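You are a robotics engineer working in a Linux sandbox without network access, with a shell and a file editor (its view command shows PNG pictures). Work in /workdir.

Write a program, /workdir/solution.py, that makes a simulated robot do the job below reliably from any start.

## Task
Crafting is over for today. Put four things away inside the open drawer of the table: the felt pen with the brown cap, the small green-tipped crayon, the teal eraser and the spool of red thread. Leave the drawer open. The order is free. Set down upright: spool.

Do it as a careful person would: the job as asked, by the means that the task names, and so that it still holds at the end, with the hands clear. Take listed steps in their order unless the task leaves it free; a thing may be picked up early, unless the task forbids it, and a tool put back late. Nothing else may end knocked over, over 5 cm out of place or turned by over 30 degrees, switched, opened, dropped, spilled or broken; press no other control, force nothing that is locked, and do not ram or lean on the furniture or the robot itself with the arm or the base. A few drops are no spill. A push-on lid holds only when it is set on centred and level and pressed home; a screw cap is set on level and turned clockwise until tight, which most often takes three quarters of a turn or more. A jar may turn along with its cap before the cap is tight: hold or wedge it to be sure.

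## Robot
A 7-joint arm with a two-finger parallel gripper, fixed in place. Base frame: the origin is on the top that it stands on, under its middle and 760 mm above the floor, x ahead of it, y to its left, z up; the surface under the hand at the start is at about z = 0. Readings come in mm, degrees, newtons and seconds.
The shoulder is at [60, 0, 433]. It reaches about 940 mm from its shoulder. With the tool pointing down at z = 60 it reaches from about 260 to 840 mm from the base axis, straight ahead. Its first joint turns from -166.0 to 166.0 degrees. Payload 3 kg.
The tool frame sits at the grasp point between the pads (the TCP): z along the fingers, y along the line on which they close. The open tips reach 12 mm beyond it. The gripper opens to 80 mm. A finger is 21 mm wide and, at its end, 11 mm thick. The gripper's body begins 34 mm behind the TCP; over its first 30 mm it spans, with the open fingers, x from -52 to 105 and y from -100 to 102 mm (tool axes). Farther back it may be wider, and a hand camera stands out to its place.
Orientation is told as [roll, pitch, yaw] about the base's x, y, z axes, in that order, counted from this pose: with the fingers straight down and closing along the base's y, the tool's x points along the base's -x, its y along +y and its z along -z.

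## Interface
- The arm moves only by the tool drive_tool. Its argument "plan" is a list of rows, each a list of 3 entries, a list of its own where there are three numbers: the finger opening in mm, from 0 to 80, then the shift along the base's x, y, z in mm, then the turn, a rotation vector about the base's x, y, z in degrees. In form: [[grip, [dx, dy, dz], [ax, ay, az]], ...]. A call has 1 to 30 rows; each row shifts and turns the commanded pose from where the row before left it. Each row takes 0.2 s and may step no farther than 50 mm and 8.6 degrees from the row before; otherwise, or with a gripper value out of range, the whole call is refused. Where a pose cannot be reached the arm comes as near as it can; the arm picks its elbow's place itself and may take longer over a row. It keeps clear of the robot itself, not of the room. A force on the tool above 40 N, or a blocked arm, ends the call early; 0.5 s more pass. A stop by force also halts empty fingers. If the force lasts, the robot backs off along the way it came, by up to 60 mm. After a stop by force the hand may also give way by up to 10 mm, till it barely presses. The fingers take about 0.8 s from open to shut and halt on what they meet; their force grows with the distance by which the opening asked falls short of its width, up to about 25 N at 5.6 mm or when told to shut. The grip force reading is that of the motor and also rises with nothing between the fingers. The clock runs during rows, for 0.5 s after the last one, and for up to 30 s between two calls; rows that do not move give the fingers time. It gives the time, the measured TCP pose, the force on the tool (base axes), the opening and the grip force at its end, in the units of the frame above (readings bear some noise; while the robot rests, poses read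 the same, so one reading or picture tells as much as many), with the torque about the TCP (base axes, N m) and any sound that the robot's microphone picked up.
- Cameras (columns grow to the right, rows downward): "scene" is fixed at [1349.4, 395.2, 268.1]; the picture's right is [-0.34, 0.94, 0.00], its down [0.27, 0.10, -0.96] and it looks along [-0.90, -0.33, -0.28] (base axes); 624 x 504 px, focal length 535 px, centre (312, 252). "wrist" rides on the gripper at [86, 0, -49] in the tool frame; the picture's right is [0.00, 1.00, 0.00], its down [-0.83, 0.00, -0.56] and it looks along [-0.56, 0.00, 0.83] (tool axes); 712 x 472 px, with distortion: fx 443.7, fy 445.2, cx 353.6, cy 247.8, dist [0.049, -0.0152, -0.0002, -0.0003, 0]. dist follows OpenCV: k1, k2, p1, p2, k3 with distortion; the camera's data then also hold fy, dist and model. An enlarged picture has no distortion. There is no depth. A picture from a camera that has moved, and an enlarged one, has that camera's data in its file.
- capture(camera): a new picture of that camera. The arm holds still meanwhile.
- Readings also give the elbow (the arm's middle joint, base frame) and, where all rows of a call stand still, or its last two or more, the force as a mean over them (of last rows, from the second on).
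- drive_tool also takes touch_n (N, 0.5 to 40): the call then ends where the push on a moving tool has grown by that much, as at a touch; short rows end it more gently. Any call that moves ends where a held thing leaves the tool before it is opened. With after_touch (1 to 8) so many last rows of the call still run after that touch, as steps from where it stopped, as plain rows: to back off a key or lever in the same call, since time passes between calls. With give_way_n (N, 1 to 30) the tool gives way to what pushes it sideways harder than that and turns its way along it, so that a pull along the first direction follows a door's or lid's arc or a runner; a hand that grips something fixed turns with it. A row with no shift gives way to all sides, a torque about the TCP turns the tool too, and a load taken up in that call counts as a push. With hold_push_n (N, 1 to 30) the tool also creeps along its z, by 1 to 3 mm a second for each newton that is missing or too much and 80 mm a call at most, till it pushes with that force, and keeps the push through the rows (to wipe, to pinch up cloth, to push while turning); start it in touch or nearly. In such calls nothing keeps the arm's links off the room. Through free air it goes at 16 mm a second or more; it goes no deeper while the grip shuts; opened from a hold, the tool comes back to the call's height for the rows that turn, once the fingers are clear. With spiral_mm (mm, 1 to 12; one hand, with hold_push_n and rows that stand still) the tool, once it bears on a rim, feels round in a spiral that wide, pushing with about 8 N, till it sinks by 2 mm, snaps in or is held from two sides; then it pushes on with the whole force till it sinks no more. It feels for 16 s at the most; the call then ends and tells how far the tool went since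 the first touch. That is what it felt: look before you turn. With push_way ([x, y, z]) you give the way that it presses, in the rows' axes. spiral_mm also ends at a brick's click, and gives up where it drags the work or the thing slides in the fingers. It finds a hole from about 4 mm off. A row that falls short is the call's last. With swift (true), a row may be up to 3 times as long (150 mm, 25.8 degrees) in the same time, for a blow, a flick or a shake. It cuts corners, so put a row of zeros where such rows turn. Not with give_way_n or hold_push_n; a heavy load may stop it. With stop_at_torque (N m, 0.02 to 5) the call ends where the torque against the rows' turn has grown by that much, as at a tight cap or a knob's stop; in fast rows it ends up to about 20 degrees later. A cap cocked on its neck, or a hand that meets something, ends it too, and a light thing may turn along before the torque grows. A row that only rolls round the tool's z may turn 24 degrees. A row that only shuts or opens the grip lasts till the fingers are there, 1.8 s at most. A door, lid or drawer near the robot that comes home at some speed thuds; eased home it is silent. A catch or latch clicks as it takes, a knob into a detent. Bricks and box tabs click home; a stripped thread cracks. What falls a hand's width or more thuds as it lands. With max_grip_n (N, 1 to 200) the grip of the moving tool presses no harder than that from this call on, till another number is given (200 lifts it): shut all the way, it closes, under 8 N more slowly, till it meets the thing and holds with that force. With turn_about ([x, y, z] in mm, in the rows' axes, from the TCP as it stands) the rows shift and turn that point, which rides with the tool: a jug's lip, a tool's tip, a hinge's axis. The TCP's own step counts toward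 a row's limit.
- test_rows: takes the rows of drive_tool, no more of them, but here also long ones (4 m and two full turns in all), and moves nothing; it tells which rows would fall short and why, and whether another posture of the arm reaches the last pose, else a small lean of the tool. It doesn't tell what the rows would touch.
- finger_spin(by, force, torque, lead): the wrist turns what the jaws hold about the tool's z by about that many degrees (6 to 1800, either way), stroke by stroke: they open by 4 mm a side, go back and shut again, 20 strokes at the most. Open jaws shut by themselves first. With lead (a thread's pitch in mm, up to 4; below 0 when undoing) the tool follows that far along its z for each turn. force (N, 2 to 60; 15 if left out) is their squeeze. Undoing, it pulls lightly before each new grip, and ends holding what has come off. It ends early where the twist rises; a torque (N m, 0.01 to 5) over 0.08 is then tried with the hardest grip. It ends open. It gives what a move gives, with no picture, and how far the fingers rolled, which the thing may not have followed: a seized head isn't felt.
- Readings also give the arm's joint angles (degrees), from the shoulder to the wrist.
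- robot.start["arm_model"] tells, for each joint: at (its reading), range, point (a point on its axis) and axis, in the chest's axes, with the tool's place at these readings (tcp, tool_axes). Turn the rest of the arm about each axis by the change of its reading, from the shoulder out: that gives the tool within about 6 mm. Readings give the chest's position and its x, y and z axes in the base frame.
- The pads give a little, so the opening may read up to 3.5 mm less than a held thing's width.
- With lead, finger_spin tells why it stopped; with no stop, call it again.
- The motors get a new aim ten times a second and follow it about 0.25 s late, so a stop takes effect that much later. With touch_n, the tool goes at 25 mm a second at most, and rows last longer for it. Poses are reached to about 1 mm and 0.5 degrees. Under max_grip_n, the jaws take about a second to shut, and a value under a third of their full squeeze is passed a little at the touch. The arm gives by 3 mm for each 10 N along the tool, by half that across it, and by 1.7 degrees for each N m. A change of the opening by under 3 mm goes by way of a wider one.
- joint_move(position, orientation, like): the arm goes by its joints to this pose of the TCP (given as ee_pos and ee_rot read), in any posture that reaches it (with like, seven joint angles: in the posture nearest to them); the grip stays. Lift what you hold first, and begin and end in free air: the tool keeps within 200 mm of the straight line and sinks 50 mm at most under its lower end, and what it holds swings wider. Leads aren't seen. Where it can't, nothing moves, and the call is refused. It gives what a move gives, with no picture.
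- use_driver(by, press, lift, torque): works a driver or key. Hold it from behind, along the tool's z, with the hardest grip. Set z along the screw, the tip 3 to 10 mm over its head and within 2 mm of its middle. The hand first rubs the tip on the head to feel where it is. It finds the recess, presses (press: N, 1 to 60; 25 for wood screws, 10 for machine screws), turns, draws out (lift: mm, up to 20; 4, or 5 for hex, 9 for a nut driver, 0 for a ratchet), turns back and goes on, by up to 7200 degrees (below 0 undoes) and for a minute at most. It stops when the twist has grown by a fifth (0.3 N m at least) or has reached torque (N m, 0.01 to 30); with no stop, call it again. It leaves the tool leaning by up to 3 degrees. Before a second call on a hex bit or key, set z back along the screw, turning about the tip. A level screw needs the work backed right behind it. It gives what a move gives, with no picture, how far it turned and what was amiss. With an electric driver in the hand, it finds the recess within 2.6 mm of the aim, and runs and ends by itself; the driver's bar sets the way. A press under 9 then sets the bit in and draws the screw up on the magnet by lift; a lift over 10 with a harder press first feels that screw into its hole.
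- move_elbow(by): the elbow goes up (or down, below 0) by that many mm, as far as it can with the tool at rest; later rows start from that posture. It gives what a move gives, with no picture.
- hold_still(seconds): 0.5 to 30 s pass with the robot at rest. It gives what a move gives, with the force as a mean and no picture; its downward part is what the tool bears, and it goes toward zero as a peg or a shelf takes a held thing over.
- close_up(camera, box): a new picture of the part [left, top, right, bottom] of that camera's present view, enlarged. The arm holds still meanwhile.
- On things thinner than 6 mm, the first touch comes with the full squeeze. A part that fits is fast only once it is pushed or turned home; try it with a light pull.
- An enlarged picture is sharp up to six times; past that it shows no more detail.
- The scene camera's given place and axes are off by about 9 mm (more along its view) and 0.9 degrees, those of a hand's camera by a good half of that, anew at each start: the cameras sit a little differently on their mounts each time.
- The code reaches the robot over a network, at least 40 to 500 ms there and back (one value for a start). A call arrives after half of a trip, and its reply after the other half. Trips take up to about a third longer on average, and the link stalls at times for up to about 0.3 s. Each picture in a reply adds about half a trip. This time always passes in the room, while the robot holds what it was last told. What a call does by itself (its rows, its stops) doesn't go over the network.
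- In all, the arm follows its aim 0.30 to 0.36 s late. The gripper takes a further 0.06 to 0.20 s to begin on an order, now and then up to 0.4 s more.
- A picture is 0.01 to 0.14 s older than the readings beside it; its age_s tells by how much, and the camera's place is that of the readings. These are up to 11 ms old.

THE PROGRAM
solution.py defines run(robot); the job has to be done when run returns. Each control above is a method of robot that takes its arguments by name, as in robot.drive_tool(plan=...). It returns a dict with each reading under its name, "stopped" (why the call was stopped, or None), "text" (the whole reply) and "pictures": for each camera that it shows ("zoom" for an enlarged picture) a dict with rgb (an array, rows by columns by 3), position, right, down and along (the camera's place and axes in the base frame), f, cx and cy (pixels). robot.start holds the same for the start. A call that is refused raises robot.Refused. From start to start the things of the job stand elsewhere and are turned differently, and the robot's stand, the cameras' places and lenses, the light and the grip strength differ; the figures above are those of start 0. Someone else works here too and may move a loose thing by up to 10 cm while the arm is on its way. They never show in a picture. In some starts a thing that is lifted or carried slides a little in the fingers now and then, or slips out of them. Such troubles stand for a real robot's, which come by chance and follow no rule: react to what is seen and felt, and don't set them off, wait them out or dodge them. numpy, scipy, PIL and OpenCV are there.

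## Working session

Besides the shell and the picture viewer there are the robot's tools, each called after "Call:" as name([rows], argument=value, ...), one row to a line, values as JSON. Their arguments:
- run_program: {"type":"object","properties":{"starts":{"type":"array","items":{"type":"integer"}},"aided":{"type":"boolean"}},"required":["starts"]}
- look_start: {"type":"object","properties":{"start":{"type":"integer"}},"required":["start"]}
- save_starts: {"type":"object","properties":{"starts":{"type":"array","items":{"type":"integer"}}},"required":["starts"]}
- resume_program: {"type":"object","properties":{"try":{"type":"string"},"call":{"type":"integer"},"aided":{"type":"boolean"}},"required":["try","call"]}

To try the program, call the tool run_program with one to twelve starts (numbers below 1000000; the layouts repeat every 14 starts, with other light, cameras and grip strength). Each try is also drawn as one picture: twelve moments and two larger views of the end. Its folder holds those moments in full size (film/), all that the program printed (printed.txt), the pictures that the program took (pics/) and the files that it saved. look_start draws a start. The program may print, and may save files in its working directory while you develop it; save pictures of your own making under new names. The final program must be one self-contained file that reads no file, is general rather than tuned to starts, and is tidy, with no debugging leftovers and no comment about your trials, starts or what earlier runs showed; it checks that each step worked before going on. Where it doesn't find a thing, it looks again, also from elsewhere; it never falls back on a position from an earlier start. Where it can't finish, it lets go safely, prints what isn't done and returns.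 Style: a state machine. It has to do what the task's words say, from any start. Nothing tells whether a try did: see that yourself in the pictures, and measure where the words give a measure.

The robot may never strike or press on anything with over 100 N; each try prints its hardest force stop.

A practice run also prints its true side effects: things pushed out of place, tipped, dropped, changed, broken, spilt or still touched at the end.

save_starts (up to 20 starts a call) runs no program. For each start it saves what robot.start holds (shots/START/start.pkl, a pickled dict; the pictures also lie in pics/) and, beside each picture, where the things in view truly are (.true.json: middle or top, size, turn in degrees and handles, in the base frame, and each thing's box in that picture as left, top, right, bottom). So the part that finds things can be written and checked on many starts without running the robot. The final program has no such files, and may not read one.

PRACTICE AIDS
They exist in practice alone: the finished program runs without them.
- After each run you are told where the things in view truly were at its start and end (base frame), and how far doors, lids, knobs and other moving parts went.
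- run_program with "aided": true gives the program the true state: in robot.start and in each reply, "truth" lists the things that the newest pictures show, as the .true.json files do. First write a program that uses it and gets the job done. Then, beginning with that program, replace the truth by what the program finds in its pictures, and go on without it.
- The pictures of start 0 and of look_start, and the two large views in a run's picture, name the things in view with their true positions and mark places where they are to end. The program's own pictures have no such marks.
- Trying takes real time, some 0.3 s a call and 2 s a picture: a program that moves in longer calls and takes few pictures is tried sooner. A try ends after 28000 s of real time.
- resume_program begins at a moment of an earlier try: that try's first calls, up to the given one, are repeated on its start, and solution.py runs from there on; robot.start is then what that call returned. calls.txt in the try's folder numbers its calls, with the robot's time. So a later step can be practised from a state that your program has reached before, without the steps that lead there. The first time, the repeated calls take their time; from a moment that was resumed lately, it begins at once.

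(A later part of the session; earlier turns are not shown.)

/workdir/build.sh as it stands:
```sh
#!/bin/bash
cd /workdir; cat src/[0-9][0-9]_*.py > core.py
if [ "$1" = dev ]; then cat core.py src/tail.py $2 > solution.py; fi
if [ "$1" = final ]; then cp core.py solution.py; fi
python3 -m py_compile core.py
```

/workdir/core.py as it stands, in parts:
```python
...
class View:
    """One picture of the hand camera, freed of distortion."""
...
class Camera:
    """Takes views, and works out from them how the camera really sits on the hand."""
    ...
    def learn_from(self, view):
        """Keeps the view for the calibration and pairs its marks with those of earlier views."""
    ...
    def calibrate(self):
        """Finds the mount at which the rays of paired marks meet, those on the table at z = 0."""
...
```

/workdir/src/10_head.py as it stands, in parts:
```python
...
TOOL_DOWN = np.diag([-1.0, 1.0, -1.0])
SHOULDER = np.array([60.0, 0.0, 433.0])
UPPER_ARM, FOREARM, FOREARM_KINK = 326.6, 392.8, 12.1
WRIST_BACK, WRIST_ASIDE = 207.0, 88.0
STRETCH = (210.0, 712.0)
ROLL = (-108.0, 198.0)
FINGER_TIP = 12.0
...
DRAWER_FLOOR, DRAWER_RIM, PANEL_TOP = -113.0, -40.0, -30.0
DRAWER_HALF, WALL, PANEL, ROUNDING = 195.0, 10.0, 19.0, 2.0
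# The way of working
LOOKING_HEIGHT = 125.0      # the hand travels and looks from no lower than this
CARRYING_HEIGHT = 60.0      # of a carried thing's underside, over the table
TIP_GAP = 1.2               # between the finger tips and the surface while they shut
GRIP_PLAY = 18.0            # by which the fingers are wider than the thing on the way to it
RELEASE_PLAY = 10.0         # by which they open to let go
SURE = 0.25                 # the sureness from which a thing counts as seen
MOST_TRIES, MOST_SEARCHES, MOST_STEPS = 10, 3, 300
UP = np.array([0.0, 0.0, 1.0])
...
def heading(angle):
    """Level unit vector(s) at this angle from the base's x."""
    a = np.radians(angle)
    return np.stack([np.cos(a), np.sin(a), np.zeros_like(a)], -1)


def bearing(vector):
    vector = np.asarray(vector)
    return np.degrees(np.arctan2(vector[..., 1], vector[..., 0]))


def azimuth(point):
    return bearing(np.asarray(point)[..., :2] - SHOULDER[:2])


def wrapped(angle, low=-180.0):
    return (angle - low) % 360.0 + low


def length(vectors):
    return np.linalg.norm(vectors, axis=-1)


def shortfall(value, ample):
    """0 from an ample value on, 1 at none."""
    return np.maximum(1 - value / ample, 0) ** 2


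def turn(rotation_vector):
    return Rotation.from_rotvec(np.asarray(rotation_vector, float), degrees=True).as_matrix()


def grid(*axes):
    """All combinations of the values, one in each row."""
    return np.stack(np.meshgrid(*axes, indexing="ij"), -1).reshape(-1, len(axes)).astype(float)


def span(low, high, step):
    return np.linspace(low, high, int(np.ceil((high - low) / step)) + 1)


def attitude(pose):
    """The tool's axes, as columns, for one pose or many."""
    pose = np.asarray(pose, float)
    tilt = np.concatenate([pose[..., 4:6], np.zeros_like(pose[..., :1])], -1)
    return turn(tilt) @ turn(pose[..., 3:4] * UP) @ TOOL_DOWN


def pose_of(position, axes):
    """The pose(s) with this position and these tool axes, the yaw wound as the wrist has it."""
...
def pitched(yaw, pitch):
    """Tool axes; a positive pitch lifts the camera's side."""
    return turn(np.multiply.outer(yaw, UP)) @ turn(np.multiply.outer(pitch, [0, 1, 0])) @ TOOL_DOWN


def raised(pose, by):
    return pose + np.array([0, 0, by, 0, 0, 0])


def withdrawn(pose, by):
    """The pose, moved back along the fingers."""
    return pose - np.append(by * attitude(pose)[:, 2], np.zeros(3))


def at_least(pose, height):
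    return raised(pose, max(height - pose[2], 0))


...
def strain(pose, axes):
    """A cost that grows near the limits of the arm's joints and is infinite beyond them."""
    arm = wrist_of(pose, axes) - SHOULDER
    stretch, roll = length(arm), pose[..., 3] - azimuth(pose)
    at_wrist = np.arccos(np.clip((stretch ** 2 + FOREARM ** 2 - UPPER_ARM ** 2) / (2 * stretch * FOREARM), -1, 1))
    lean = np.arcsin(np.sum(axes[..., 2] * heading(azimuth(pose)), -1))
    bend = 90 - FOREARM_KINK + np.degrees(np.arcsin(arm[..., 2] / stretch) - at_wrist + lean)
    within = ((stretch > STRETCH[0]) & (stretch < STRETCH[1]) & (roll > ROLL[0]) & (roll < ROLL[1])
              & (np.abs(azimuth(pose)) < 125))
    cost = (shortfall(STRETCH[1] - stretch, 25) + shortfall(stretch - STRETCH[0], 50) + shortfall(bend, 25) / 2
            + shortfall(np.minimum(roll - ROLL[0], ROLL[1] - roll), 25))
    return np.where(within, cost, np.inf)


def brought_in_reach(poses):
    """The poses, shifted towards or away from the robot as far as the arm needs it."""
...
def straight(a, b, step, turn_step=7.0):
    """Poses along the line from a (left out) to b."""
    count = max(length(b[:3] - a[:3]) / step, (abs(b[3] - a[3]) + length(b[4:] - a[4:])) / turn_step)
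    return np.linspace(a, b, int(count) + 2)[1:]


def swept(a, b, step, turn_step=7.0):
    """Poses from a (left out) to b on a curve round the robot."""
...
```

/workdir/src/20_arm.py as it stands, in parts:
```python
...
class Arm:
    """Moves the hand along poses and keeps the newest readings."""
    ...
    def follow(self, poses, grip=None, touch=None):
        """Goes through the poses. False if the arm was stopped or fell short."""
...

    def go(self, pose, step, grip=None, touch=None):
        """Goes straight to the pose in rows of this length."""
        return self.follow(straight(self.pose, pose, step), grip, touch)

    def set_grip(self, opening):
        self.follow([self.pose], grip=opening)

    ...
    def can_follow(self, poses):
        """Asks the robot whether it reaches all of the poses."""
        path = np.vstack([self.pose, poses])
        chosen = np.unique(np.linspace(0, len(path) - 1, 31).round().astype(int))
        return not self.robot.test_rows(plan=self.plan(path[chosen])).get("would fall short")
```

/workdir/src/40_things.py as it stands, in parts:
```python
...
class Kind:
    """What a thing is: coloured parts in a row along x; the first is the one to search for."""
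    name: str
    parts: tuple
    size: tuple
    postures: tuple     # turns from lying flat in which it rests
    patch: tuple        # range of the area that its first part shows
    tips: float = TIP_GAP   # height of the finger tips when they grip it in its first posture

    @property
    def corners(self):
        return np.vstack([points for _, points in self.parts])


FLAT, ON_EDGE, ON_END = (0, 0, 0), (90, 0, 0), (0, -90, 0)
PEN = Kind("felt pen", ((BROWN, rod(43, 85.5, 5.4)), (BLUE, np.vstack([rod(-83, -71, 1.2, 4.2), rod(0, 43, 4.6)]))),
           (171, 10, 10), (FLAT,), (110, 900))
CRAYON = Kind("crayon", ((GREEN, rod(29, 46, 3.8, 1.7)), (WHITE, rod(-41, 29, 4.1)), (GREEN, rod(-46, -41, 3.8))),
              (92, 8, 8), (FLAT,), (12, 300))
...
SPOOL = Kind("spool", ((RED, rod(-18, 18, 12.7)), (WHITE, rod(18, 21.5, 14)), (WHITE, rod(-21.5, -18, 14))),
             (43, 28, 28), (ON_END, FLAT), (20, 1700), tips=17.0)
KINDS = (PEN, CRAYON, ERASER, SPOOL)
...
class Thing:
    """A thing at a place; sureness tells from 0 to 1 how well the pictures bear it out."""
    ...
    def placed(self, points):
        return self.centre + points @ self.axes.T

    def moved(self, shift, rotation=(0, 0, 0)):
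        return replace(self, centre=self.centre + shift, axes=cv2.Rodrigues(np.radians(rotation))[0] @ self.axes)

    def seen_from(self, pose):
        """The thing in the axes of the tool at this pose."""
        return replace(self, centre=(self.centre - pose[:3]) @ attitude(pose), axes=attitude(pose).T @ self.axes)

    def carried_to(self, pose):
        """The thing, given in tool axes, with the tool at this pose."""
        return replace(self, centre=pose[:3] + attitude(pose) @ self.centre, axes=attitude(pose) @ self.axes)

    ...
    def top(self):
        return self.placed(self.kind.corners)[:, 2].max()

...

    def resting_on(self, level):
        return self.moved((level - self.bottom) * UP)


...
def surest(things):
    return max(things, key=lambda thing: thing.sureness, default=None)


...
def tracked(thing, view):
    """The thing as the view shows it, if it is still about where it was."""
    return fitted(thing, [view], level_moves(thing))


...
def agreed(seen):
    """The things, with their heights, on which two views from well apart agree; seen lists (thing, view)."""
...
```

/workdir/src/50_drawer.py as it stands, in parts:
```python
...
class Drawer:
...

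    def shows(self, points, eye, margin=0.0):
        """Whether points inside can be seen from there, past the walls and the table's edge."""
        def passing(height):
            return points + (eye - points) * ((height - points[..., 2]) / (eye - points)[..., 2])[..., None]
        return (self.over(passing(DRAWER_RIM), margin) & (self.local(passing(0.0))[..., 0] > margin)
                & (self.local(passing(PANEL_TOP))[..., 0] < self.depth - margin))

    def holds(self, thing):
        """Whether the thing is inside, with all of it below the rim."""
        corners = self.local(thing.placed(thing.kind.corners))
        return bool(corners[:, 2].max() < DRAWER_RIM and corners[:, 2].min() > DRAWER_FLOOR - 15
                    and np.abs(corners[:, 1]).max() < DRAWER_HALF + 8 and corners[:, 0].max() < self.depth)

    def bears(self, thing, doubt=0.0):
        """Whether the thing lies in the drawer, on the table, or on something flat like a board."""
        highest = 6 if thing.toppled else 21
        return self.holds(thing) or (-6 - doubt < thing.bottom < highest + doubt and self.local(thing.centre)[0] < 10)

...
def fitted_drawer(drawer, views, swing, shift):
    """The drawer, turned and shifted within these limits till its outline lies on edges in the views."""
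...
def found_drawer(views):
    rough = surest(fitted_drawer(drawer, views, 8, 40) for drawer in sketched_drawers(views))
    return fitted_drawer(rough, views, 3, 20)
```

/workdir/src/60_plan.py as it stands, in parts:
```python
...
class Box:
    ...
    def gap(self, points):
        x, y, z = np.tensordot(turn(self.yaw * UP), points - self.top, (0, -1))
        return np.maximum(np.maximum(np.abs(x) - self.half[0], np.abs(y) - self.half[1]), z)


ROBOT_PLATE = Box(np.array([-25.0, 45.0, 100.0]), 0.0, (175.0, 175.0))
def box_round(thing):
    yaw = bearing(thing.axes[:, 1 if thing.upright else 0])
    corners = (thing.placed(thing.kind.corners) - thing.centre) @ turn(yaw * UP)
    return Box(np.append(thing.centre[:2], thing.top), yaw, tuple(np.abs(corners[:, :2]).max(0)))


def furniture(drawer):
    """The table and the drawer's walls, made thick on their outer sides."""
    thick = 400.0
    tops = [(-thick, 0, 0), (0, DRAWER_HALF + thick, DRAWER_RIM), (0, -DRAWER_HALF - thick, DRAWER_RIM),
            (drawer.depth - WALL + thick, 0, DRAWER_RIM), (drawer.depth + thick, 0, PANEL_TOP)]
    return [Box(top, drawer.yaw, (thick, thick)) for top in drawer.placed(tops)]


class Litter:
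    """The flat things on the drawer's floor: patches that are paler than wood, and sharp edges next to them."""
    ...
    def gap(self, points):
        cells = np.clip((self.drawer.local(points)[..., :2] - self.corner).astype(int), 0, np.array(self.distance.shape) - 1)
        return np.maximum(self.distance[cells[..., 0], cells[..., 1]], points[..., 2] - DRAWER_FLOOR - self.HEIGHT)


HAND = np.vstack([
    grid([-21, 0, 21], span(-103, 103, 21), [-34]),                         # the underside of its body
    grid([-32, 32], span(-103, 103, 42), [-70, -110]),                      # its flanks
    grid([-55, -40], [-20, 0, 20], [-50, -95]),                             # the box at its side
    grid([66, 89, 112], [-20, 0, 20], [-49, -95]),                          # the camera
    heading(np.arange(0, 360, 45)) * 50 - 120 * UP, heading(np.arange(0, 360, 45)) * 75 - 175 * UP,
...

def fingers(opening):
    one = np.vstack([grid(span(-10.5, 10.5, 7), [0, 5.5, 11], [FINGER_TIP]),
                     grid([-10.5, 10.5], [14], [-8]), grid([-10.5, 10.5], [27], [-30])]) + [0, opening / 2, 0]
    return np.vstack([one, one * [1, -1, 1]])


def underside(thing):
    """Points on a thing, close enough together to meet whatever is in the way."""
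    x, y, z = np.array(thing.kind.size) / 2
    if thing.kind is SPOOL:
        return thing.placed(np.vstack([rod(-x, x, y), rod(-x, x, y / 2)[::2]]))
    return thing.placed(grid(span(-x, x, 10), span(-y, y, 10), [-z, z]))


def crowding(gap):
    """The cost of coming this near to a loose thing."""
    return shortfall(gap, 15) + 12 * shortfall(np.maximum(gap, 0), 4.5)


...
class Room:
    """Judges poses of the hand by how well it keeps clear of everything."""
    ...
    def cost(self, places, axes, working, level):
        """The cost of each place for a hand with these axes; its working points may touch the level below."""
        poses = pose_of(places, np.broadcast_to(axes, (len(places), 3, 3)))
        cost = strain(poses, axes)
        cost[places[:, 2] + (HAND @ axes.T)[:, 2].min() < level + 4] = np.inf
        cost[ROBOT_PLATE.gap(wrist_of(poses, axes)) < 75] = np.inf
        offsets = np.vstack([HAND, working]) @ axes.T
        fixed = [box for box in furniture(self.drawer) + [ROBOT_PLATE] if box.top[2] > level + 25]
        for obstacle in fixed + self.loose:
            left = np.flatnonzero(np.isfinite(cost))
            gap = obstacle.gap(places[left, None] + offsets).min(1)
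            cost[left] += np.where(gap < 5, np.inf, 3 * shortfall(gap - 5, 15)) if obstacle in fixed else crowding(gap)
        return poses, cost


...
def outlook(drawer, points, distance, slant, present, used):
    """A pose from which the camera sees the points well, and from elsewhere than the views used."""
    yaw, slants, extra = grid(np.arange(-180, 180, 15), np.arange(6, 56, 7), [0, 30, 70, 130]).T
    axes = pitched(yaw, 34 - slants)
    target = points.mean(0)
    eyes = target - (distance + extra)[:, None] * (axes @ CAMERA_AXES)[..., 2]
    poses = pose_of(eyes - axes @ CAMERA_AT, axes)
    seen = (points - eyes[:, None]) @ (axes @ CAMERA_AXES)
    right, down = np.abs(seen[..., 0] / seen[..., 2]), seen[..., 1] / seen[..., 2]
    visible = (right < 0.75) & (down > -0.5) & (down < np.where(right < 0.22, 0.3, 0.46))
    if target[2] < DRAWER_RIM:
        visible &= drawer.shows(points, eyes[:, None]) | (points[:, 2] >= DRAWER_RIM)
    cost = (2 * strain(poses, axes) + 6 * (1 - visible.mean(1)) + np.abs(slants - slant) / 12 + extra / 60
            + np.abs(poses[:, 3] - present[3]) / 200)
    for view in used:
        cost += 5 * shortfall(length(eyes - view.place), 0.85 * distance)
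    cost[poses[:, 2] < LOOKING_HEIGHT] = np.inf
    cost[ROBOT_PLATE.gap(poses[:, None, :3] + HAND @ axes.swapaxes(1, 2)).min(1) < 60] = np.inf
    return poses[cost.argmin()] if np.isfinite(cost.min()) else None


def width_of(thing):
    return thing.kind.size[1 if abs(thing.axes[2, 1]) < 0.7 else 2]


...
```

```bash
cd /workdir; cp -r src src_v1; python3 - <<'E'
import re
def sub(path,old,new):
    s=open(path).read(); assert s.count(old)==1,(path,old,s.count(old)); open(path,'w').write(s.replace(old,new))
h='src/10_head.py'
sub(h,"WRIST_BACK, WRIST_ASIDE = 207.0, 88.0","WRIST_BACK, WRIST_ASIDE, WRIST_RADIUS = 207.0, 88.0, 60.0")
sub(h,"""LOOKING_HEIGHT = 125.0      # the hand travels and looks from no lower than this
""","""LOOKING_HEIGHT = 125.0      # the hand travels and looks from no lower than this
CLUTTER_HEIGHT = 180.0      # and from no lower than this behind the table's front strip
FRONT_STRIP, BACK_LIMIT = 300.0, 500.0      # from the table's edge; the hand looks from no farther back
""")
sub(h,"shortfall(np.minimum(roll - ROLL[0], ROLL[1] - roll), 25))","shortfall(np.minimum(roll - ROLL[0], ROLL[1] - roll), 40))")
a='src/20_arm.py'
sub(a,'''    @property
    def twisted(self):
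        return abs(self.reading["joint angles"][2]) > 30
''','''    @property
    def elbow_astray(self):
        """Whether the elbow has left the upright plane through the shoulder and the hand."""
        return abs(np.cross(heading(azimuth(self.pose)), self.reading["elbow"] - SHOULDER)[2]) > 70

    @property
    def twisted(self):
        return abs(self.reading["joint angles"][2]) > 30
''')
sub(a,'''    def go(self, pose, step''','''    def glide(self, poses, grip=None):
        """Follows the poses through free air, and lifts the elbow back whenever it strays."""
        for part in np.array_split(poses, len(poses) // 12 + 1):
            if self.elbow_astray:
                self.reading = self.robot.move_elbow(by=300)
            if not self.follow(part, grip):
                return False
        return True

    def go(self, pose, step''')
t='src/40_things.py'
sub(t,'''    @property
    def upright(self):''','''    @property
    def width(self):
        """Its size along y: between the pads, for a thing in tool axes."""
        return self.kind.size[np.abs(self.axes[1]).argmax()]

    @property
    def upright(self):''')
d='src/50_drawer.py'
sub(d,'''    def shows(self, points''','''    def level_under(self, point):
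        """The height of the table, or of the drawer's floor for a point past the table's edge."""
        return DRAWER_FLOOR if self.local(point[:3])[0] > 0 else 0.0

    def shows(self, points''')

p='src/60_plan.py'
sub(p,'''def fingers(opening):''','''WRIST = heading(np.arange(0, 360, 45)) * WRIST_ASIDE - WRIST_BACK * UP     # wherever the forearm may join it


def fingers(opening):''')
sub(p,'''])


WRIST =''','''])
WRIST =''')
sub(p,'''        offsets = np.vstack([HAND, working]) @ axes.T
        fixed''','''        for box in furniture(self.drawer):
            cost[box.gap(places[:, None] + WRIST @ axes.T).min(1) < WRIST_RADIUS] = np.inf
        offsets = np.vstack([HAND, working]) @ axes.T
        fixed''')
sub(p,'''    cost[poses[:, 2] < LOOKING_HEIGHT] = np.inf
''','''    back = -drawer.local(poses[:, :3])[:, 0]
    cost[poses[:, 2] < np.where(back < FRONT_STRIP, LOOKING_HEIGHT, CLUTTER_HEIGHT)] = np.inf
    cost[(back > BACK_LIMIT) | (poses[:, 0] < ROBOT_PLATE.top[0] - 75)] = np.inf
''')
s=open(p).read()
i=s.index('def width_of(thing):')
s=s[:i]+'''def grip_attitudes(thing):
    """Tool axes in which the fingers can shut on the thing, each with a cost."""
    yaws = np.arange(0.0, 360.0, 15.0) if thing.upright else bearing(thing.axes[:, 0]) + np.array([0.0, 180.0])
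    rolls = [0, -10, 10, -20, 20]
    options = [(yaw, pitch, roll, abs(pitch) / 6 + abs(roll) / 4)
               for yaw, pitch, roll in grid(yaws, [0, -10, 10, -20, 20, 30], rolls)]
    if thing.toppled:
        # Only from a steep grip can it be stood up; any other, also by its ends, serves to shift it.
        options += [(yaw + 90, pitch, 0, abs(pitch) / 6) for yaw, pitch in grid(yaws, [0, -20, 20, 30, 40])]
        options = [(*angles, cost + 10) for *angles, cost in options]
        options += [(yaw, pitch, roll, abs(roll) / 8) for yaw, pitch, roll in grid(yaws, STEEP_PITCHES, rolls)]
    return [(turn(roll * heading(yaw)) @ pitched(yaw, pitch), cost) for yaw, pitch, roll, cost in options]


def grasps(thing, room, present):
    """The costs and poses at which the open fingers stand round the thing, the best first."""
    shifts = np.array([0.0] if thing.kind is SPOOL else [0.0, -0.1, 0.1, -0.2, 0.2]) * thing.kind.size[0]
    middles = thing.centre + np.outer(shifts, thing.axes[:, 0])
    first_part = thing.axes[:, 0] * thing.kind.parts[0][1][:, 0].mean()
    options = []
    for axes, awkward in grip_attitudes(thing):
        working = fingers(thing.seen_from(pose_of(thing.centre, axes)).width + GRIP_PLAY)
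        height = thing.bottom + thing.tips - (working @ axes.T)[:, 2].min()
        places = middles + np.outer((height - middles[:, 2]) / axes[2, 2], axes[:, 2])
        poses, cost = room.cost(places, axes, working, thing.bottom)
        hidden = axes[:, 0] @ first_part < -1
        options += zip(cost + awkward + np.abs(shifts) / 15 + 0.3 * hidden + np.abs(poses[:, 3] - present[3]) / 600, poses)
    return sorted((option for option in options if np.isfinite(option[0])), key=lambda option: option[0])


def levelled(held, upright, slack=0.0):
    """The tool axes, as near to straight down as may be, in which a held thing stands or lies, but for the slack."""
    along = TOOL_DOWN @ held.axes[:, 0]
    along = along * np.copysign(1, along[2])
    wanted = UP if upright else heading(bearing(along))
    pivot = np.cross(along, wanted)
    angle = max(np.degrees(np.arctan2(length(pivot), along @ wanted)) - slack, 0)
    return turn(pivot * angle / max(length(pivot), 1e-9)) @ TOOL_DOWN


def first_of_each(cells):
    return np.sort(np.unique(np.floor(cells), axis=0, return_index=True)[1])


class Spots:
    """The poses, with their costs, that set a held thing down at the places in the attitudes; the best first."""

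    def __init__(self, held, room, places, attitudes):
        self.held = held
        tips = fingers(held.width + RELEASE_PLAY)
        working = np.vstack([tips, underside(held)])
        found = []
        for axes, awkward in attitudes:
            bottom = (held.placed(held.kind.corners) @ axes[2]).min()
            lowest = min(bottom, (tips @ axes[2]).min())
            poses, cost = room.cost(places - lowest * UP, axes, working, places[0, 2])
            found.append(np.column_stack([cost + awkward + (bottom - lowest) / 4, poses])[np.isfinite(cost)])
        found = np.vstack(found)
        found = found[found[:, 0].argsort()]
        found = found[first_of_each(found[:, 1:5] / [10, 10, 999, 20])][:900]
        self.costs, self.poses = found[:, 0], found[:, 1:]

    @cached_property
    def points(self):
        """For each pose, the low parts of the hand and of the thing."""
        offsets = np.vstack([fingers(self.held.width + RELEASE_PLAY), underside(self.held), HAND[HAND[:, 2] > -55]])
        return self.poses[:, None, :3] + offsets @ attitude(self.poses).swapaxes(1, 2)

    def box(self, index):
        return box_round(self.held.carried_to(self.poses[index]))

    def varied(self):
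        """The numbers of the best poses that differ clearly from one another."""
        return first_of_each(self.poses[:, :4] / [25, 25, 999, 30])[:40]


def drawer_spots(held, room):
    drawer = room.drawer
    floor = drawer.placed(grid(span(20, drawer.depth - 30, 7), span(30 - DRAWER_HALF, DRAWER_HALF - 30, 7),
                               [DRAWER_FLOOR]))
    spins = turn(np.outer(drawer.yaw + np.arange(0.0, 360.0, 10.0), UP))
    attitudes = [(spin @ levelled(held, held.kind is SPOOL), 0.0) for spin in spins]
    if held.kind is not SPOOL:
        reach_out = turn(8 * np.cross(heading(azimuth(drawer.middle)), UP))
        attitudes += [(reach_out @ axes, 1.0) for axes, _ in attitudes]
        slope = abs(held.axes[2, 0]) * held.kind.size[0]
        attitudes += [(spin @ TOOL_DOWN, slope / 8) for spin in spins if slope > 3]
    return Spots(held, room, floor, attitudes)


def usual_hold(kind):
    """How a thing of this kind lies between the fingers, in tool axes."""
    thing = Thing(kind, np.zeros(3), turn(kind.postures[0])).resting_on(0.0)
    return thing.seen_from(raised(np.zeros(6), FINGER_TIP + thing.tips))


def best_spots(held, later, room):
    """Poses for setting the held thing into the drawer, ranked by the room that they leave for the later kinds too."""
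    own = drawer_spots(held, room)
    others = [spots for spots in (drawer_spots(usual_hold(kind), room) for kind in later) if len(spots.costs)]
    ranked = []
    for index in own.varied():
        total, boxes = own.costs[index], [own.box(index)]
        for spots in others:
            costs = spots.costs + sum(crowding(box.gap(spots.points).min(1)) for box in boxes)
            total += costs.min()
            boxes.append(spots.box(costs.argmin()))
        ranked.append((total, index))
    return [own.poses[index] for _, index in sorted(ranked)]


def table_spots(held, room, free):
    """Poses for standing a toppled thing up near a free place on the table, or else for laying it there handily."""
    drawer = room.drawer
    local = drawer.local(np.vstack([place + grid([-25, 0, 25], [-25, 0, 25], [0]) for place in free]))
    places = drawer.placed(np.minimum(local, [-60, np.inf, 0]) * [1, 1, 0])
    spins = turn(np.outer(np.arange(0.0, 360.0, 15.0), UP))
    standing, lying = levelled(held, True, slack=RIGHTS_ITSELF), levelled(held, False)
    if -standing[2, 2] > np.cos(np.radians(max(STEEP_PITCHES) + 3)):
        attitudes = [(axes, 1 + axes[:, 2] @ heading(drawer.yaw)) for axes in spins @ standing]
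    else:
        sideways = heading(azimuth(places.mean(0)) + 90)
        attitudes = [(axes, 3 * abs(sideways @ axes @ held.axes[:, 0])) for axes in spins @ lying]
    spots = Spots(held, room, places, attitudes)
    return list(spots.poses[spots.varied()])


def way_between(start, end, drawer):
    """Poses from start to end that keep over the table or the drawer."""
    if drawer.level_under(start) == drawer.level_under(end):
        return swept(start, end, 25)
    gates = np.tile(end, (7, 1))
    gates[:, :3] = drawer.placed(grid([-45], np.linspace(-150, 150, 7), [end[2]]))
    gates[:, 3] = azimuth(gates) + np.clip(gates[:, 3] - azimuth(gates), ROLL[0] + 1, ROLL[1] - 1)
    detour = length(gates[:, :2] - start[:2]) + length(gates[:, :2] - end[:2])
    gate = brought_in_reach(gates[(np.minimum(strain(gates, attitude(gates)), 9) + detour / 200).argmin()])
    return np.vstack([swept(start, gate, 25), swept(gate, end, 25)])
'''
open(p,'w').write(s)
sub(t,'''    tips: float = TIP_GAP   # height of the finger tips when they grip it in its first posture
''','')
sub(t,''', (20, 1700), tips=17.0)''',''', (20, 1700))''')
sub(t,'''    def resting_on(self, level):''','''    @property
    def tips(self):
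        """The height over its bottom to which the finger tips reach when they grip it."""
        if self.kind is not SPOOL:
            return TIP_GAP
        return 17.0 if self.upright else 5.0

    def resting_on(self, level):''')
sub(h,"SURE = 0.25 ","""MOST_SLIDE = 14.0           # by which a held thing may touch down sooner than planned
STEEP_PITCHES = (-28, 50)   # the hand's steepest leans over a flat surface
RIGHTS_ITSELF = 12.0        # a tilt from which the spool settles upright when let go
SURE = 0.25 """)
E
cat > src/70_job.py <<'E'


# ---------------------------------------------------------------- the job

class State(Enum):
    SURVEY = auto()
    CHOOSE = auto()
    SEARCH = auto()
    LOCATE = auto()
    APPROACH = auto()
    GRIP = auto()
    CARRY = auto()
    SET_DOWN = auto()
    LET_GO = auto()
    INSPECT = auto()
    FINISH = auto()
    DONE = auto()


@dataclass(eq=False)
class Errand:
    """What is known of one of the things to put away."""
    kind: Kind
    thing: Thing = None                             # where it was last seen or left
    leads: list = field(default_factory=list)       # where to look for it, the likeliest first
    doubles: list = field(default_factory=list)     # other things that look like it
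    refused: list = field(default_factory=list)     # grasps that the hand could not take
    stowed: bool = False
    deferred: bool = False
    tries: int = 0
    searches: int = 0

    @property
    def open(self):
        return not self.stowed and self.tries < MOST_TRIES and (bool(self.leads) or self.searches < MOST_SEARCHES)

    def is_double(self, thing):
        return any(length(thing.centre - other.centre) < 25 for other in self.doubles)

    def allows(self, pose):
        return not any(length(pose[:2] - other[:2]) < 6 and length(pose[3:] - other[3:]) < 8 for other in self.refused)


class Job:
    """The state machine: each state is a method that returns the next state."""

    def __init__(self, robot):
        self.robot, self.arm, self.camera = robot, Arm(robot), Camera()
        self.errands = [Errand(kind) for kind in KINDS]
        self.errand = self.drawer = self.litter = None
        self.grasp = self.held = None
        self.spots = []         # poses for setting the held thing down, the best first
        self.free = []          # places on the table from which a thing was taken
        self.searched = {}      # the views taken of each patch of the table in searches
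        self.surveys = 0

    def run(self):
        state = State.SURVEY
        for step in itertools.count():
            if step == MOST_STEPS:
                state = State.FINISH
            try:
                state = getattr(self, state.name.lower())()
            except self.robot.Refused as refusal:
                print(f"The robot refused a call: {refusal}")
                state = State.DONE if state is State.FINISH else State.FINISH
            if state is State.DONE:
                break
        left = [errand.kind.name for errand in self.errands if not errand.stowed]
        print("Not put away: " + ", ".join(left) if left else "All four things are in the drawer.")

    # ---- moving and looking

    def rise(self):
        """Takes the hand straight up to where it can travel."""
        if self.arm.pose[2] < LOOKING_HEIGHT - 10:
            self.arm.go(brought_in_reach(at_least(self.arm.pose, LOOKING_HEIGHT)), 25)

    def untwist(self):
        """Takes the hand up and the arm into its plain posture."""
        self.rise()
        angle = azimuth(self.arm.pose)
        place = SHOULDER * [1, 1, 0] + 420 * heading(angle) + 270 * UP
        ready = np.array([*place, np.clip(self.arm.pose[3], angle - 60, angle + 150), 0, 0])
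        self.arm.go(ready, 40)
        self.arm.swing(ready)

    def travel(self, pose, grip):
        """Takes the empty hand to a pose over the things."""
        self.rise()
        if self.arm.glide(swept(self.arm.pose, pose, 45), grip):
            return True
        self.untwist()
        return self.arm.glide(swept(self.arm.pose, pose, 45), grip)

    def look(self):
        return View(self.robot.capture(camera="wrist")["pictures"]["wrist"], self.arm.width, self.camera)

    def look_at(self, points, distance, slant, used):
        pose = outlook(self.drawer, points, distance, slant, self.arm.pose, used)
        if pose is not None:
            self.travel(pose, grip=0)
        return self.look()

    def look_round(self):
        """Views of all that is within reach; each round takes them from other places than the one before."""
        angles = np.arange(-105.0, 106.0, 21.0) * (-1 if azimuth(self.arm.pose) > 0 else 1)
        pitches = np.resize(np.roll([0.0, 28.0], self.surveys), len(angles))
        poses = pose_of(SHOULDER * [1, 1, 0] + 380 * heading(angles) + 430 * UP, pitched(angles, pitches))
        self.surveys += 1
        self.travel(poses[np.abs(angles - azimuth(self.arm.pose)).argmin()], grip=0)
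        self.travel(poses[0], grip=0)
        views = []
        for pose in poses:
            if not self.arm.swing(pose):
                self.travel(pose, grip=0)
            views.append(self.look())
        return views

    def look_into_drawer(self):
        xs, ys = np.array([10, self.drawer.depth - 30]), np.array([-1, 1]) * (DRAWER_HALF - 20)
        floor = grid(span(*xs, 50), span(*ys, 90), [DRAWER_FLOOR])
        rim = grid(xs + [-10, 50], ys * 1.2, [DRAWER_RIM])
        views = []
        for _ in range(2):
            views.append(self.look_at(self.drawer.placed(np.vstack([floor, rim])), 430, 18, views))
        return views

    def look_over(self, place):
        """A view of the patch of table round the place, from elsewhere than in earlier searches."""
        used = self.searched.setdefault(tuple(place.round()), [])
        used.append(self.look_at(place + grid([-170, 0, 170], [-170, 0, 170], [0]), 430, 20, used))
        return used[-1:]

    def search_views(self, near):
        """Views, a few at a time, round a thing's last place, of the drawer, and of all the table within reach."""
        patches = self.drawer.placed(grid([-130, -380], np.arange(-1500, 1501, 250), [0]))
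        patches = patches[(np.abs(length(patches - SHOULDER * [1, 1, 0]) - 520) < 330) & (patches[:, 0] > 0)]
        if near is not None:
            yield self.look_over(near.centre) + self.look_over(near.centre)
        yield self.look_into_drawer()
        for patch in patches[np.abs(azimuth(patches) - azimuth(self.arm.pose)).argsort()]:
            yield self.look_over(patch)

    # ---- what the views and the readings tell

    def sightings(self, errand, views):
        return [(thing, view) for view in views for thing in sightings(errand.kind, view, self.drawer.supports)
                if not errand.is_double(thing)]

    def leads_in(self, errand, seen):
        """The sighted places that are worth a close look; those that two views agree on come first."""
        twice = agreed(seen)
        errand.doubles += [thing for thing in twice if thing.sureness > SURE and not self.drawer.bears(thing, doubt=12)]
        leads = []
        for thing in sorted(twice + [thing for thing, _ in seen],
                            key=lambda thing: thing.toppled - (thing in twice) / 3 - thing.sureness):
            if thing.sureness > SURE and all(length(thing.centre - other.centre) > 55 for other in leads + errand.doubles):
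                leads.append(thing)
        return leads

    def room(self, with_others=True):
        others = [errand.thing for errand in self.errands if errand is not self.errand and errand.thing
                  and (errand.stowed or with_others)]
        return Room(self.drawer, [self.litter] + [box_round(thing) for thing in others])

    def spots_for(self, thing, grasp):
        held = thing.seen_from(grasp)
        if thing.toppled:
            return table_spots(held, self.room(), self.free or [thing.centre])
        later = [errand.kind for errand in self.errands if errand.open and errand is not self.errand]
        return best_spots(held, later, self.room())

    def holding(self):
        return self.arm.width > 4.0

    def lost(self, thing):
        """The thing is not where it should be: it has to be looked for round this place."""
        self.held = None
        self.errand.thing, self.errand.leads = thing, [thing]
        return State.LOCATE

    def dropped(self):
        """The thing has left the fingers and lies somewhere under them."""
        print(f"The {self.errand.kind.name} slipped out of the fingers.")
        thing = self.held.carried_to(self.arm.pose)
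        return self.lost(thing.resting_on(self.drawer.level_under(thing.centre)))

    def next_spot(self):
        """The spot cannot be had: the held thing goes to the next best."""
        self.errand.tries += 1
        self.spots.pop(0)
        return State.CARRY if self.spots and self.errand.tries < MOST_TRIES else State.FINISH

    def lift_towards(self, spot):
        """Lifts the held thing and takes it over the spot; False if it does not get there."""
        arm = self.arm
        start, end = (at_least(pose, CARRYING_HEIGHT + pose[2] - self.held.carried_to(pose).bottom)
                      for pose in (arm.pose, spot))
        arm.go(brought_in_reach(start), 12)
        return self.holding() and arm.glide(way_between(arm.pose, end, self.drawer)) and self.holding()

    # ---- the states

    def survey(self):
        """Looks round, calibrates the camera, and finds the drawer and leads to the things."""
        views = self.look_round()
        for view in views:
            self.camera.learn_from(view)
        self.camera.calibrate()
        self.drawer = found_drawer(views)
        close = self.look_into_drawer()
        for view in close:
            self.camera.learn_from(view)
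        self.camera.calibrate()
        self.drawer = fitted_drawer(fitted_drawer(self.drawer, self.camera.views, 3, 20), close, 1.5, 8)
        if self.drawer.sureness < 0.45:
            print("The open drawer was not found in this round of views.")
            return State.SURVEY if self.surveys < MOST_SEARCHES else State.FINISH
        self.litter = Litter(self.drawer, close)
        for errand in self.errands:
            errand.leads = self.leads_in(errand, self.sightings(errand, views + close))
            errand.thing = errand.leads[0] if errand.leads else None
        return State.CHOOSE

    def choose(self):
        """Takes up the next errand; a thing that has not been seen at all is searched for first."""
        errands = [errand for errand in self.errands if errand.open]
        if not errands:
            return State.FINISH
        self.errand = min(errands, key=lambda errand: errand.thing is not None or errand.searches > 0)
        if self.arm.twisted:
            self.untwist()
        return State.LOCATE if self.errand.leads else State.SEARCH

    def search(self):
        """Looks for the thing from new places; the first search ends at the first good lead."""
        errand, seen = self.errand, []
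        errand.searches += 1
        for views in self.search_views(errand.thing):
            seen += self.sightings(errand, views)
            if errand.searches == 1 and any(thing.sureness > 2 * SURE for thing, _ in seen):
                break
        errand.leads = self.leads_in(errand, seen)
        errand.thing = errand.thing or next(iter(errand.leads), None)
        return State.CHOOSE

    def locate(self):
        """Takes close views of the likeliest place till two of them agree on the thing."""
        errand = self.errand
        lead = errand.leads.pop(0)
        views, seen, thing = [], [], None
        while thing is None and len(views) < (5 if seen else 3):
            target = surest(thing for thing, view in seen if view is views[-1]) or lead
            points = np.vstack([np.tile(target.centre, (8, 1)), target.centre + 110 * heading(np.arange(0, 360, 45))])
            views.append(self.look_at(points, 260, 30, views))
            seen += self.sightings(errand, views[-1:])
            thing = surest(thing for thing in agreed(seen) if thing.sureness > SURE and self.drawer.bears(thing))
        if thing is None:
            return State.CHOOSE
        level = DRAWER_FLOOR if self.drawer.holds(thing) else 0.0
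        errand.thing = thing.resting_on(level) if thing.bottom < level + 8 else thing
        errand.doubles += [other for other in errand.leads if length(other.centre - thing.centre) > 55]
        errand.leads, errand.searches = [], 0
        errand.stowed = self.drawer.holds(thing) and not thing.toppled
        return State.CHOOSE if errand.stowed else State.APPROACH

    def approach(self):
        """Plans the grip and where to set the thing down, and takes the open hand close over it."""
        errand, thing, arm = self.errand, self.errand.thing, self.arm
        options = [option for option in grasps(thing, self.room(), arm.pose) if errand.allows(option[1])]
        if not errand.deferred and any(other.open for other in self.errands if other is not errand):
            alone = grasps(thing, self.room(with_others=False), arm.pose)
            if alone and (not options or options[0][0] > alone[0][0] + 1.0):
                errand.deferred, errand.leads = True, [thing]
                self.errands.sort(key=lambda other: other is errand)
                return State.CHOOSE
        errand.tries += 1
        self.spots = []
        for _, self.grasp in options[:12]:
            if arm.can_follow(np.vstack([swept(arm.pose, at_least(self.grasp, LOOKING_HEIGHT), 60, 20), self.grasp])):
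                self.spots = self.spots_for(thing, self.grasp)
            if self.spots:
                break
        if not self.spots or errand.tries > MOST_TRIES:
            errand.leads = [thing]
            self.untwist()
            return State.CHOOSE
        hover = withdrawn(self.grasp, 70)
        if not (self.travel(at_least(hover, LOOKING_HEIGHT), thing.seen_from(self.grasp).width + GRIP_PLAY)
                and arm.go(hover, 10, touch=3)):
            errand.refused.append(self.grasp)
            return self.lost(thing)
        errand.thing = now = tracked(thing, self.look())
        if now.sureness < SURE or length(now.centre - thing.centre) > 8:
            return self.lost(now)
        swing = turn(wrapped(bearing(now.axes[:, 1]) - bearing(thing.axes[:, 1])) * UP)
        self.grasp = pose_of(now.centre + swing @ (self.grasp[:3] - thing.centre), swing @ attitude(self.grasp))
        return State.GRIP

    def grip(self):
        """Goes down round the thing, feels for the surface under a flat one, and shuts the fingers."""
        errand, thing, arm = self.errand, self.errand.thing, self.arm
        flat = thing.kind is not SPOOL
        if not arm.follow([withdrawn(self.grasp, 50), raised(self.grasp, 5 * flat)], touch=3):
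            errand.refused.append(self.grasp)
            return self.lost(thing)
        if flat:
            free = arm.go(raised(self.grasp, -5), 1, touch=2)
            arm.go(self.grasp if free else raised(arm.pose, TIP_GAP), 5)
        now = tracked(thing, self.look())
        if now.sureness < SURE / 2 or abs(now.seen_from(arm.pose).centre[1]) > GRIP_PLAY / 3:
            return self.lost(thing)
        arm.set_grip(0)
        held = thing.seen_from(arm.pose)
        if abs(arm.width - held.width) > 6 or not self.holding():
            arm.set_grip(max(arm.width, held.width) + RELEASE_PLAY)
            return self.lost(thing)
        self.held = held.moved([0, -held.centre[1], 0])
        if abs(thing.bottom) < 1:
            self.free.append(thing.centre)
        return State.CARRY

    def carry(self):
        """Takes the thing over its spot and makes sure that the arm can go down there."""
        if self.lift_towards(self.spots[0]) and self.arm.can_follow(straight(self.arm.pose, self.spots[0], 30)):
            return State.SET_DOWN
        if self.holding():
            self.untwist()
        return self.next_spot() if self.holding() else self.dropped()

    def set_down(self):
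        """Lowers the thing till it touches, at about the height where it should."""
        arm, spot = self.arm, self.spots[0]
        if arm.go(raised(spot, MOST_SLIDE), 10, touch=3):
            arm.go(raised(spot, -6), 1, touch=2)
        if not self.holding():
            return self.dropped()
        if length(arm.pose[:2] - spot[:2]) > 6 or arm.pose[2] > spot[2] + MOST_SLIDE:
            return self.next_spot()
        return State.LET_GO

    def let_go(self):
        arm, errand = self.arm, self.errand
        thing = self.held.carried_to(arm.pose)
        arm.set_grip(arm.width + RELEASE_PLAY + 2)
        arm.go(raised(arm.pose, 35), 8)
        self.held = None
        errand.thing = thing.resting_on(self.drawer.level_under(thing.centre))
        errand.stowed = self.drawer.holds(errand.thing)
        return State.INSPECT if errand.stowed else self.lost(errand.thing)

    def inspect(self):
        """Looks into the drawer. What is not plainly where it was put, and the spool always, gets a closer look."""
        views = self.look_into_drawer()
        self.litter = Litter(self.drawer, views)
        for errand in self.errands:
            if errand.stowed:
                thing = surest(tracked(errand.thing, view) for view in views)
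                if thing.sureness > SURE and self.drawer.holds(thing) and errand.kind is not SPOOL:
                    errand.thing = thing
                else:
                    errand.stowed, errand.leads = False, [errand.thing]
        return State.CHOOSE

    def finish(self):
        """Puts anything still held back where it was taken, and takes the hand clear."""
        arm = self.arm
        if self.held:
            self.lift_towards(self.grasp)
            arm.go(raised(arm.pose, self.drawer.level_under(arm.pose) - arm.pose[2]), 3, touch=2)
            arm.set_grip(arm.width + RELEASE_PLAY)
        self.untwist()
        arm.set_grip(80)
        return State.DONE


def run(robot):
    Job(robot).run()
E
cat > src/tail.py <<'E'


# ======== development log (not part of the final program)
import pickle, time, traceback
HOOKS={}
def run(robot):
    np.set_printoptions(precision=1,suppress=True,linewidth=200)
    job=Job(robot); LOG=[]; F=open('trace.txt','w'); cur=['']; notes=[]
    def P(*a): print(*a,file=F); F.flush()
    cap=robot.capture
    class Proxy:
        def __getattr__(s,n): return getattr(robot,n)
        def capture(s,**k):
            r=cap(**k); e=job.errand
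            LOG.append(dict(tag=cur[0],pic=r['pictures']['wrist'],truth=r.get('truth'),pose=job.arm.pose,width=job.arm.width,
                kind=e.kind.name if e else None,thing=(e.thing.centre,e.thing.axes) if e and e.thing else None,held=(job.held.centre,job.held.axes) if job.held else None))
            P('   pic',len(LOG)-1,job.arm.pose); return r
        def drive_tool(s,**k):
            r=robot.drive_tool(**k)
            if r['stopped'] or r.get('sound') or k.get('touch_n'): P('   drive',len(k['plan']),k.get('touch_n'),r['ee_pos'],'w',r['gripper_width'],'F',r['contact_force'],(r['stopped'] or '').replace('the force on the tool changed by as much as was asked','TOUCH').split('; the comm')[0][:150],r.get('sound') or '')
            if r['stopped'] and 'as much as was asked' not in r['stopped']: notes.append(cur[0]+':'+r['stopped'][18:60])
            extra=[x for x in r if x not in KEYS and not x.startswith('stopped')]
            if extra: P('   keys',{x:r[x] for x in extra})
            if any(x.startswith('out of reach') for x in r): notes.append(cur[0]+':short')
            return r
        def move_elbow(s,**k):
            r=robot.move_elbow(**k); P('   elbow',np.int32(job.arm.reading['joint angles']),np.int32(r['joint angles'])); return r
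        def joint_move(s,**k):
            try: return robot.joint_move(**k)
            except robot.Refused as e: P('   joint_move refused',str(e)[:150]); raise
        def test_rows(s,**k):
            r=robot.test_rows(**k)
            if 'every row' not in r['text']: P('   test',r['text'][:150])
            return r
    KEYS={"stops so far","joints allow a turn about the tool's z of",'clock','ee_pos','ee_rot','contact_force','ft_torque','gripper_width','grasp_force','joint angles','elbow','chest position','chest axes','stopped','text','pictures','truth','mean force'}
    job.robot=job.arm.robot=Proxy()
    seq=[]
    def wrap(name):
        f=getattr(job,name)
        def g():
            cur[0]=name; t=time.process_time()
            if 'pre_'+name in HOOKS: HOOKS['pre_'+name](job)
            r=f(); e=job.errand; th=e.thing if e else None
            if name in('carry','set_down') and job.held and 'truth' in robot.start:
                job.look(); h=job.held.carried_to(job.arm.pose); nm={'spool':'thread spool'}.get(e.kind.name,e.kind.name)
                c=h.centre-(14.25*h.axes[:,0] if e.kind is PEN else 0)
                tr=min((x for x in LOG[-1]['truth'] if x['name']==nm),key=lambda x:length(x['centre']-c),default=None)
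                if tr:
                    d=(tr['centre']-c); P('  inhand',d,'tilt',tr.get('tilt'))
                    if length(d)>3.5: notes.append('%s slid %s tilt %s'%(nm,d.round(),tr.get('tilt')))
            P(name,'->',r.name,'t',job.arm.reading['clock'],'cpu %.1f'%(time.process_time()-t),e.kind.name if e else '',*((th.centre,'yaw %.0f'%bearing(th.axes[:,0]),'up' if th.upright else '','s %.2f'%th.sureness) if th else ()),'w',job.arm.width,'j',np.int32(job.arm.reading['joint angles']))
            if name=='survey':
                P('  mount',job.camera.mount,'drawer',job.drawer.origin,'%.1f %.1f %.2f'%(job.drawer.yaw,job.drawer.depth,job.drawer.sureness))
            if name in('survey','search'):
                for e in job.errands: P('  ',e.kind.name,[(np.int32(x.centre).tolist(),round(x.sureness,2)) for x in e.leads],'dbl',[np.int32(x.centre).tolist() for x in e.doubles])
            if name=='approach' and r is not State.CHOOSE: P('  grasp',job.grasp,'spot',job.spots[0],job.drawer.local(job.spots[0][:3]))
            if name!='choose': seq.append((e.kind.name[:2].upper()+':' if name=='locate' else '')+name[:3])
            return r
        setattr(job,name,g)
    for s in State:
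        if s is not State.DONE: wrap(s.name.lower())
    try: job.run()
    except Exception: P(traceback.format_exc()); print('CRASH',traceback.format_exc()[-400:])
    print(' '.join(seq).replace('loc app gri car set let ins','ok'),notes or '')
    d=job.drawer
    pickle.dump(dict(log=LOG,mount=job.camera.mount,drawer=(d.origin,d.yaw,d.depth) if d else None),open('log.pkl','wb'))
E
./build.sh dev; cat evalplan.py | head -60
```

```text
from dbg import *
import time
from multiprocessing import Pool
cv2.setNumThreads(1)
K={'pen':PEN,'crayon':CRAYON,'eraser':ERASER,'spool':SPOOL}
def one(s):
    L,V=views_of(f'007_start{s}',core); T=truth_of(L); dc,dy=T['drawer']
    d=Drawer((dc-80*heading(dy))*[1,1,0],dy); lit=Litter(d,V[11:13])
    things={n:Thing(k,T[n][0],turn(T[n][1]*UP)@turn(k.postures[0])) for n,k in K.items()}
    im=np.dstack([np.uint8(np.where(lit.distance==0,0,255))]*3).copy(); txt=f'{s} '
    px=lambda P:np.int32(d.local(P)[:,1::-1]+[195,40])
    for n in K:
        room=Room(d,[lit]+[box_round(t) for m,t in things.items() if m!=n]); t0=time.time()
        gc,g=grasps(things[n],room,np.zeros(6))[0]; held=things[n].seen_from(g); t1=time.time()
        later=list(K.values())[list(K).index(n)+1:]; p=best_spots(held,later,room)[0]; t2=time.time(); c=room.cost(p[None,:3],attitude(p),np.vstack([fingers(width_of(things[n])+10),underside(held)]),-113)[1][0]
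        things[n]=held.carried_to(p)
        cv2.fillConvexPoly(im,cv2.convexHull(px(things[n].placed(K[n].corners))),{'pen':(150,80,0),'crayon':(0,160,0),'eraser':(0,160,160),'spool':(255,0,0)}[n])
        for q in px(p[:3]+fingers(width_of(things[n])+10)[:12]@attitude(p).T): cv2.circle(im,tuple(map(int,q)),1,(0,0,255))
        txt+=f'| {n[0]} g {gc:.1f} c {c:.1f} roll {p[3]-azimuth(p):.0f} tilt {length(p[4:]):.0f} t {t2-t1:.0f}'
    cv2.rectangle(im,(0,40),(389,267),(128,128,128))
    return im,txt+f't {t1-t0:.1f} {time.time()-t1:.1f}'
if __name__=='__main__':
    S=(0,1,2,3,4,5,6,7,8,9,11,13)
    with Pool(2) as p: R=p.map(one,S,1)
    for r in R: print(r[1])
    show([r[0] for r in R],4,0.8,S)
```

```bash
cd /workdir; sed -i 's/return not self.stowed and self.tries < MOST_TRIES and/return not self.stowed and self.tries <= MOST_TRIES and/' src/70_job.py; ./build.sh dev
```

```text
(no output)
```

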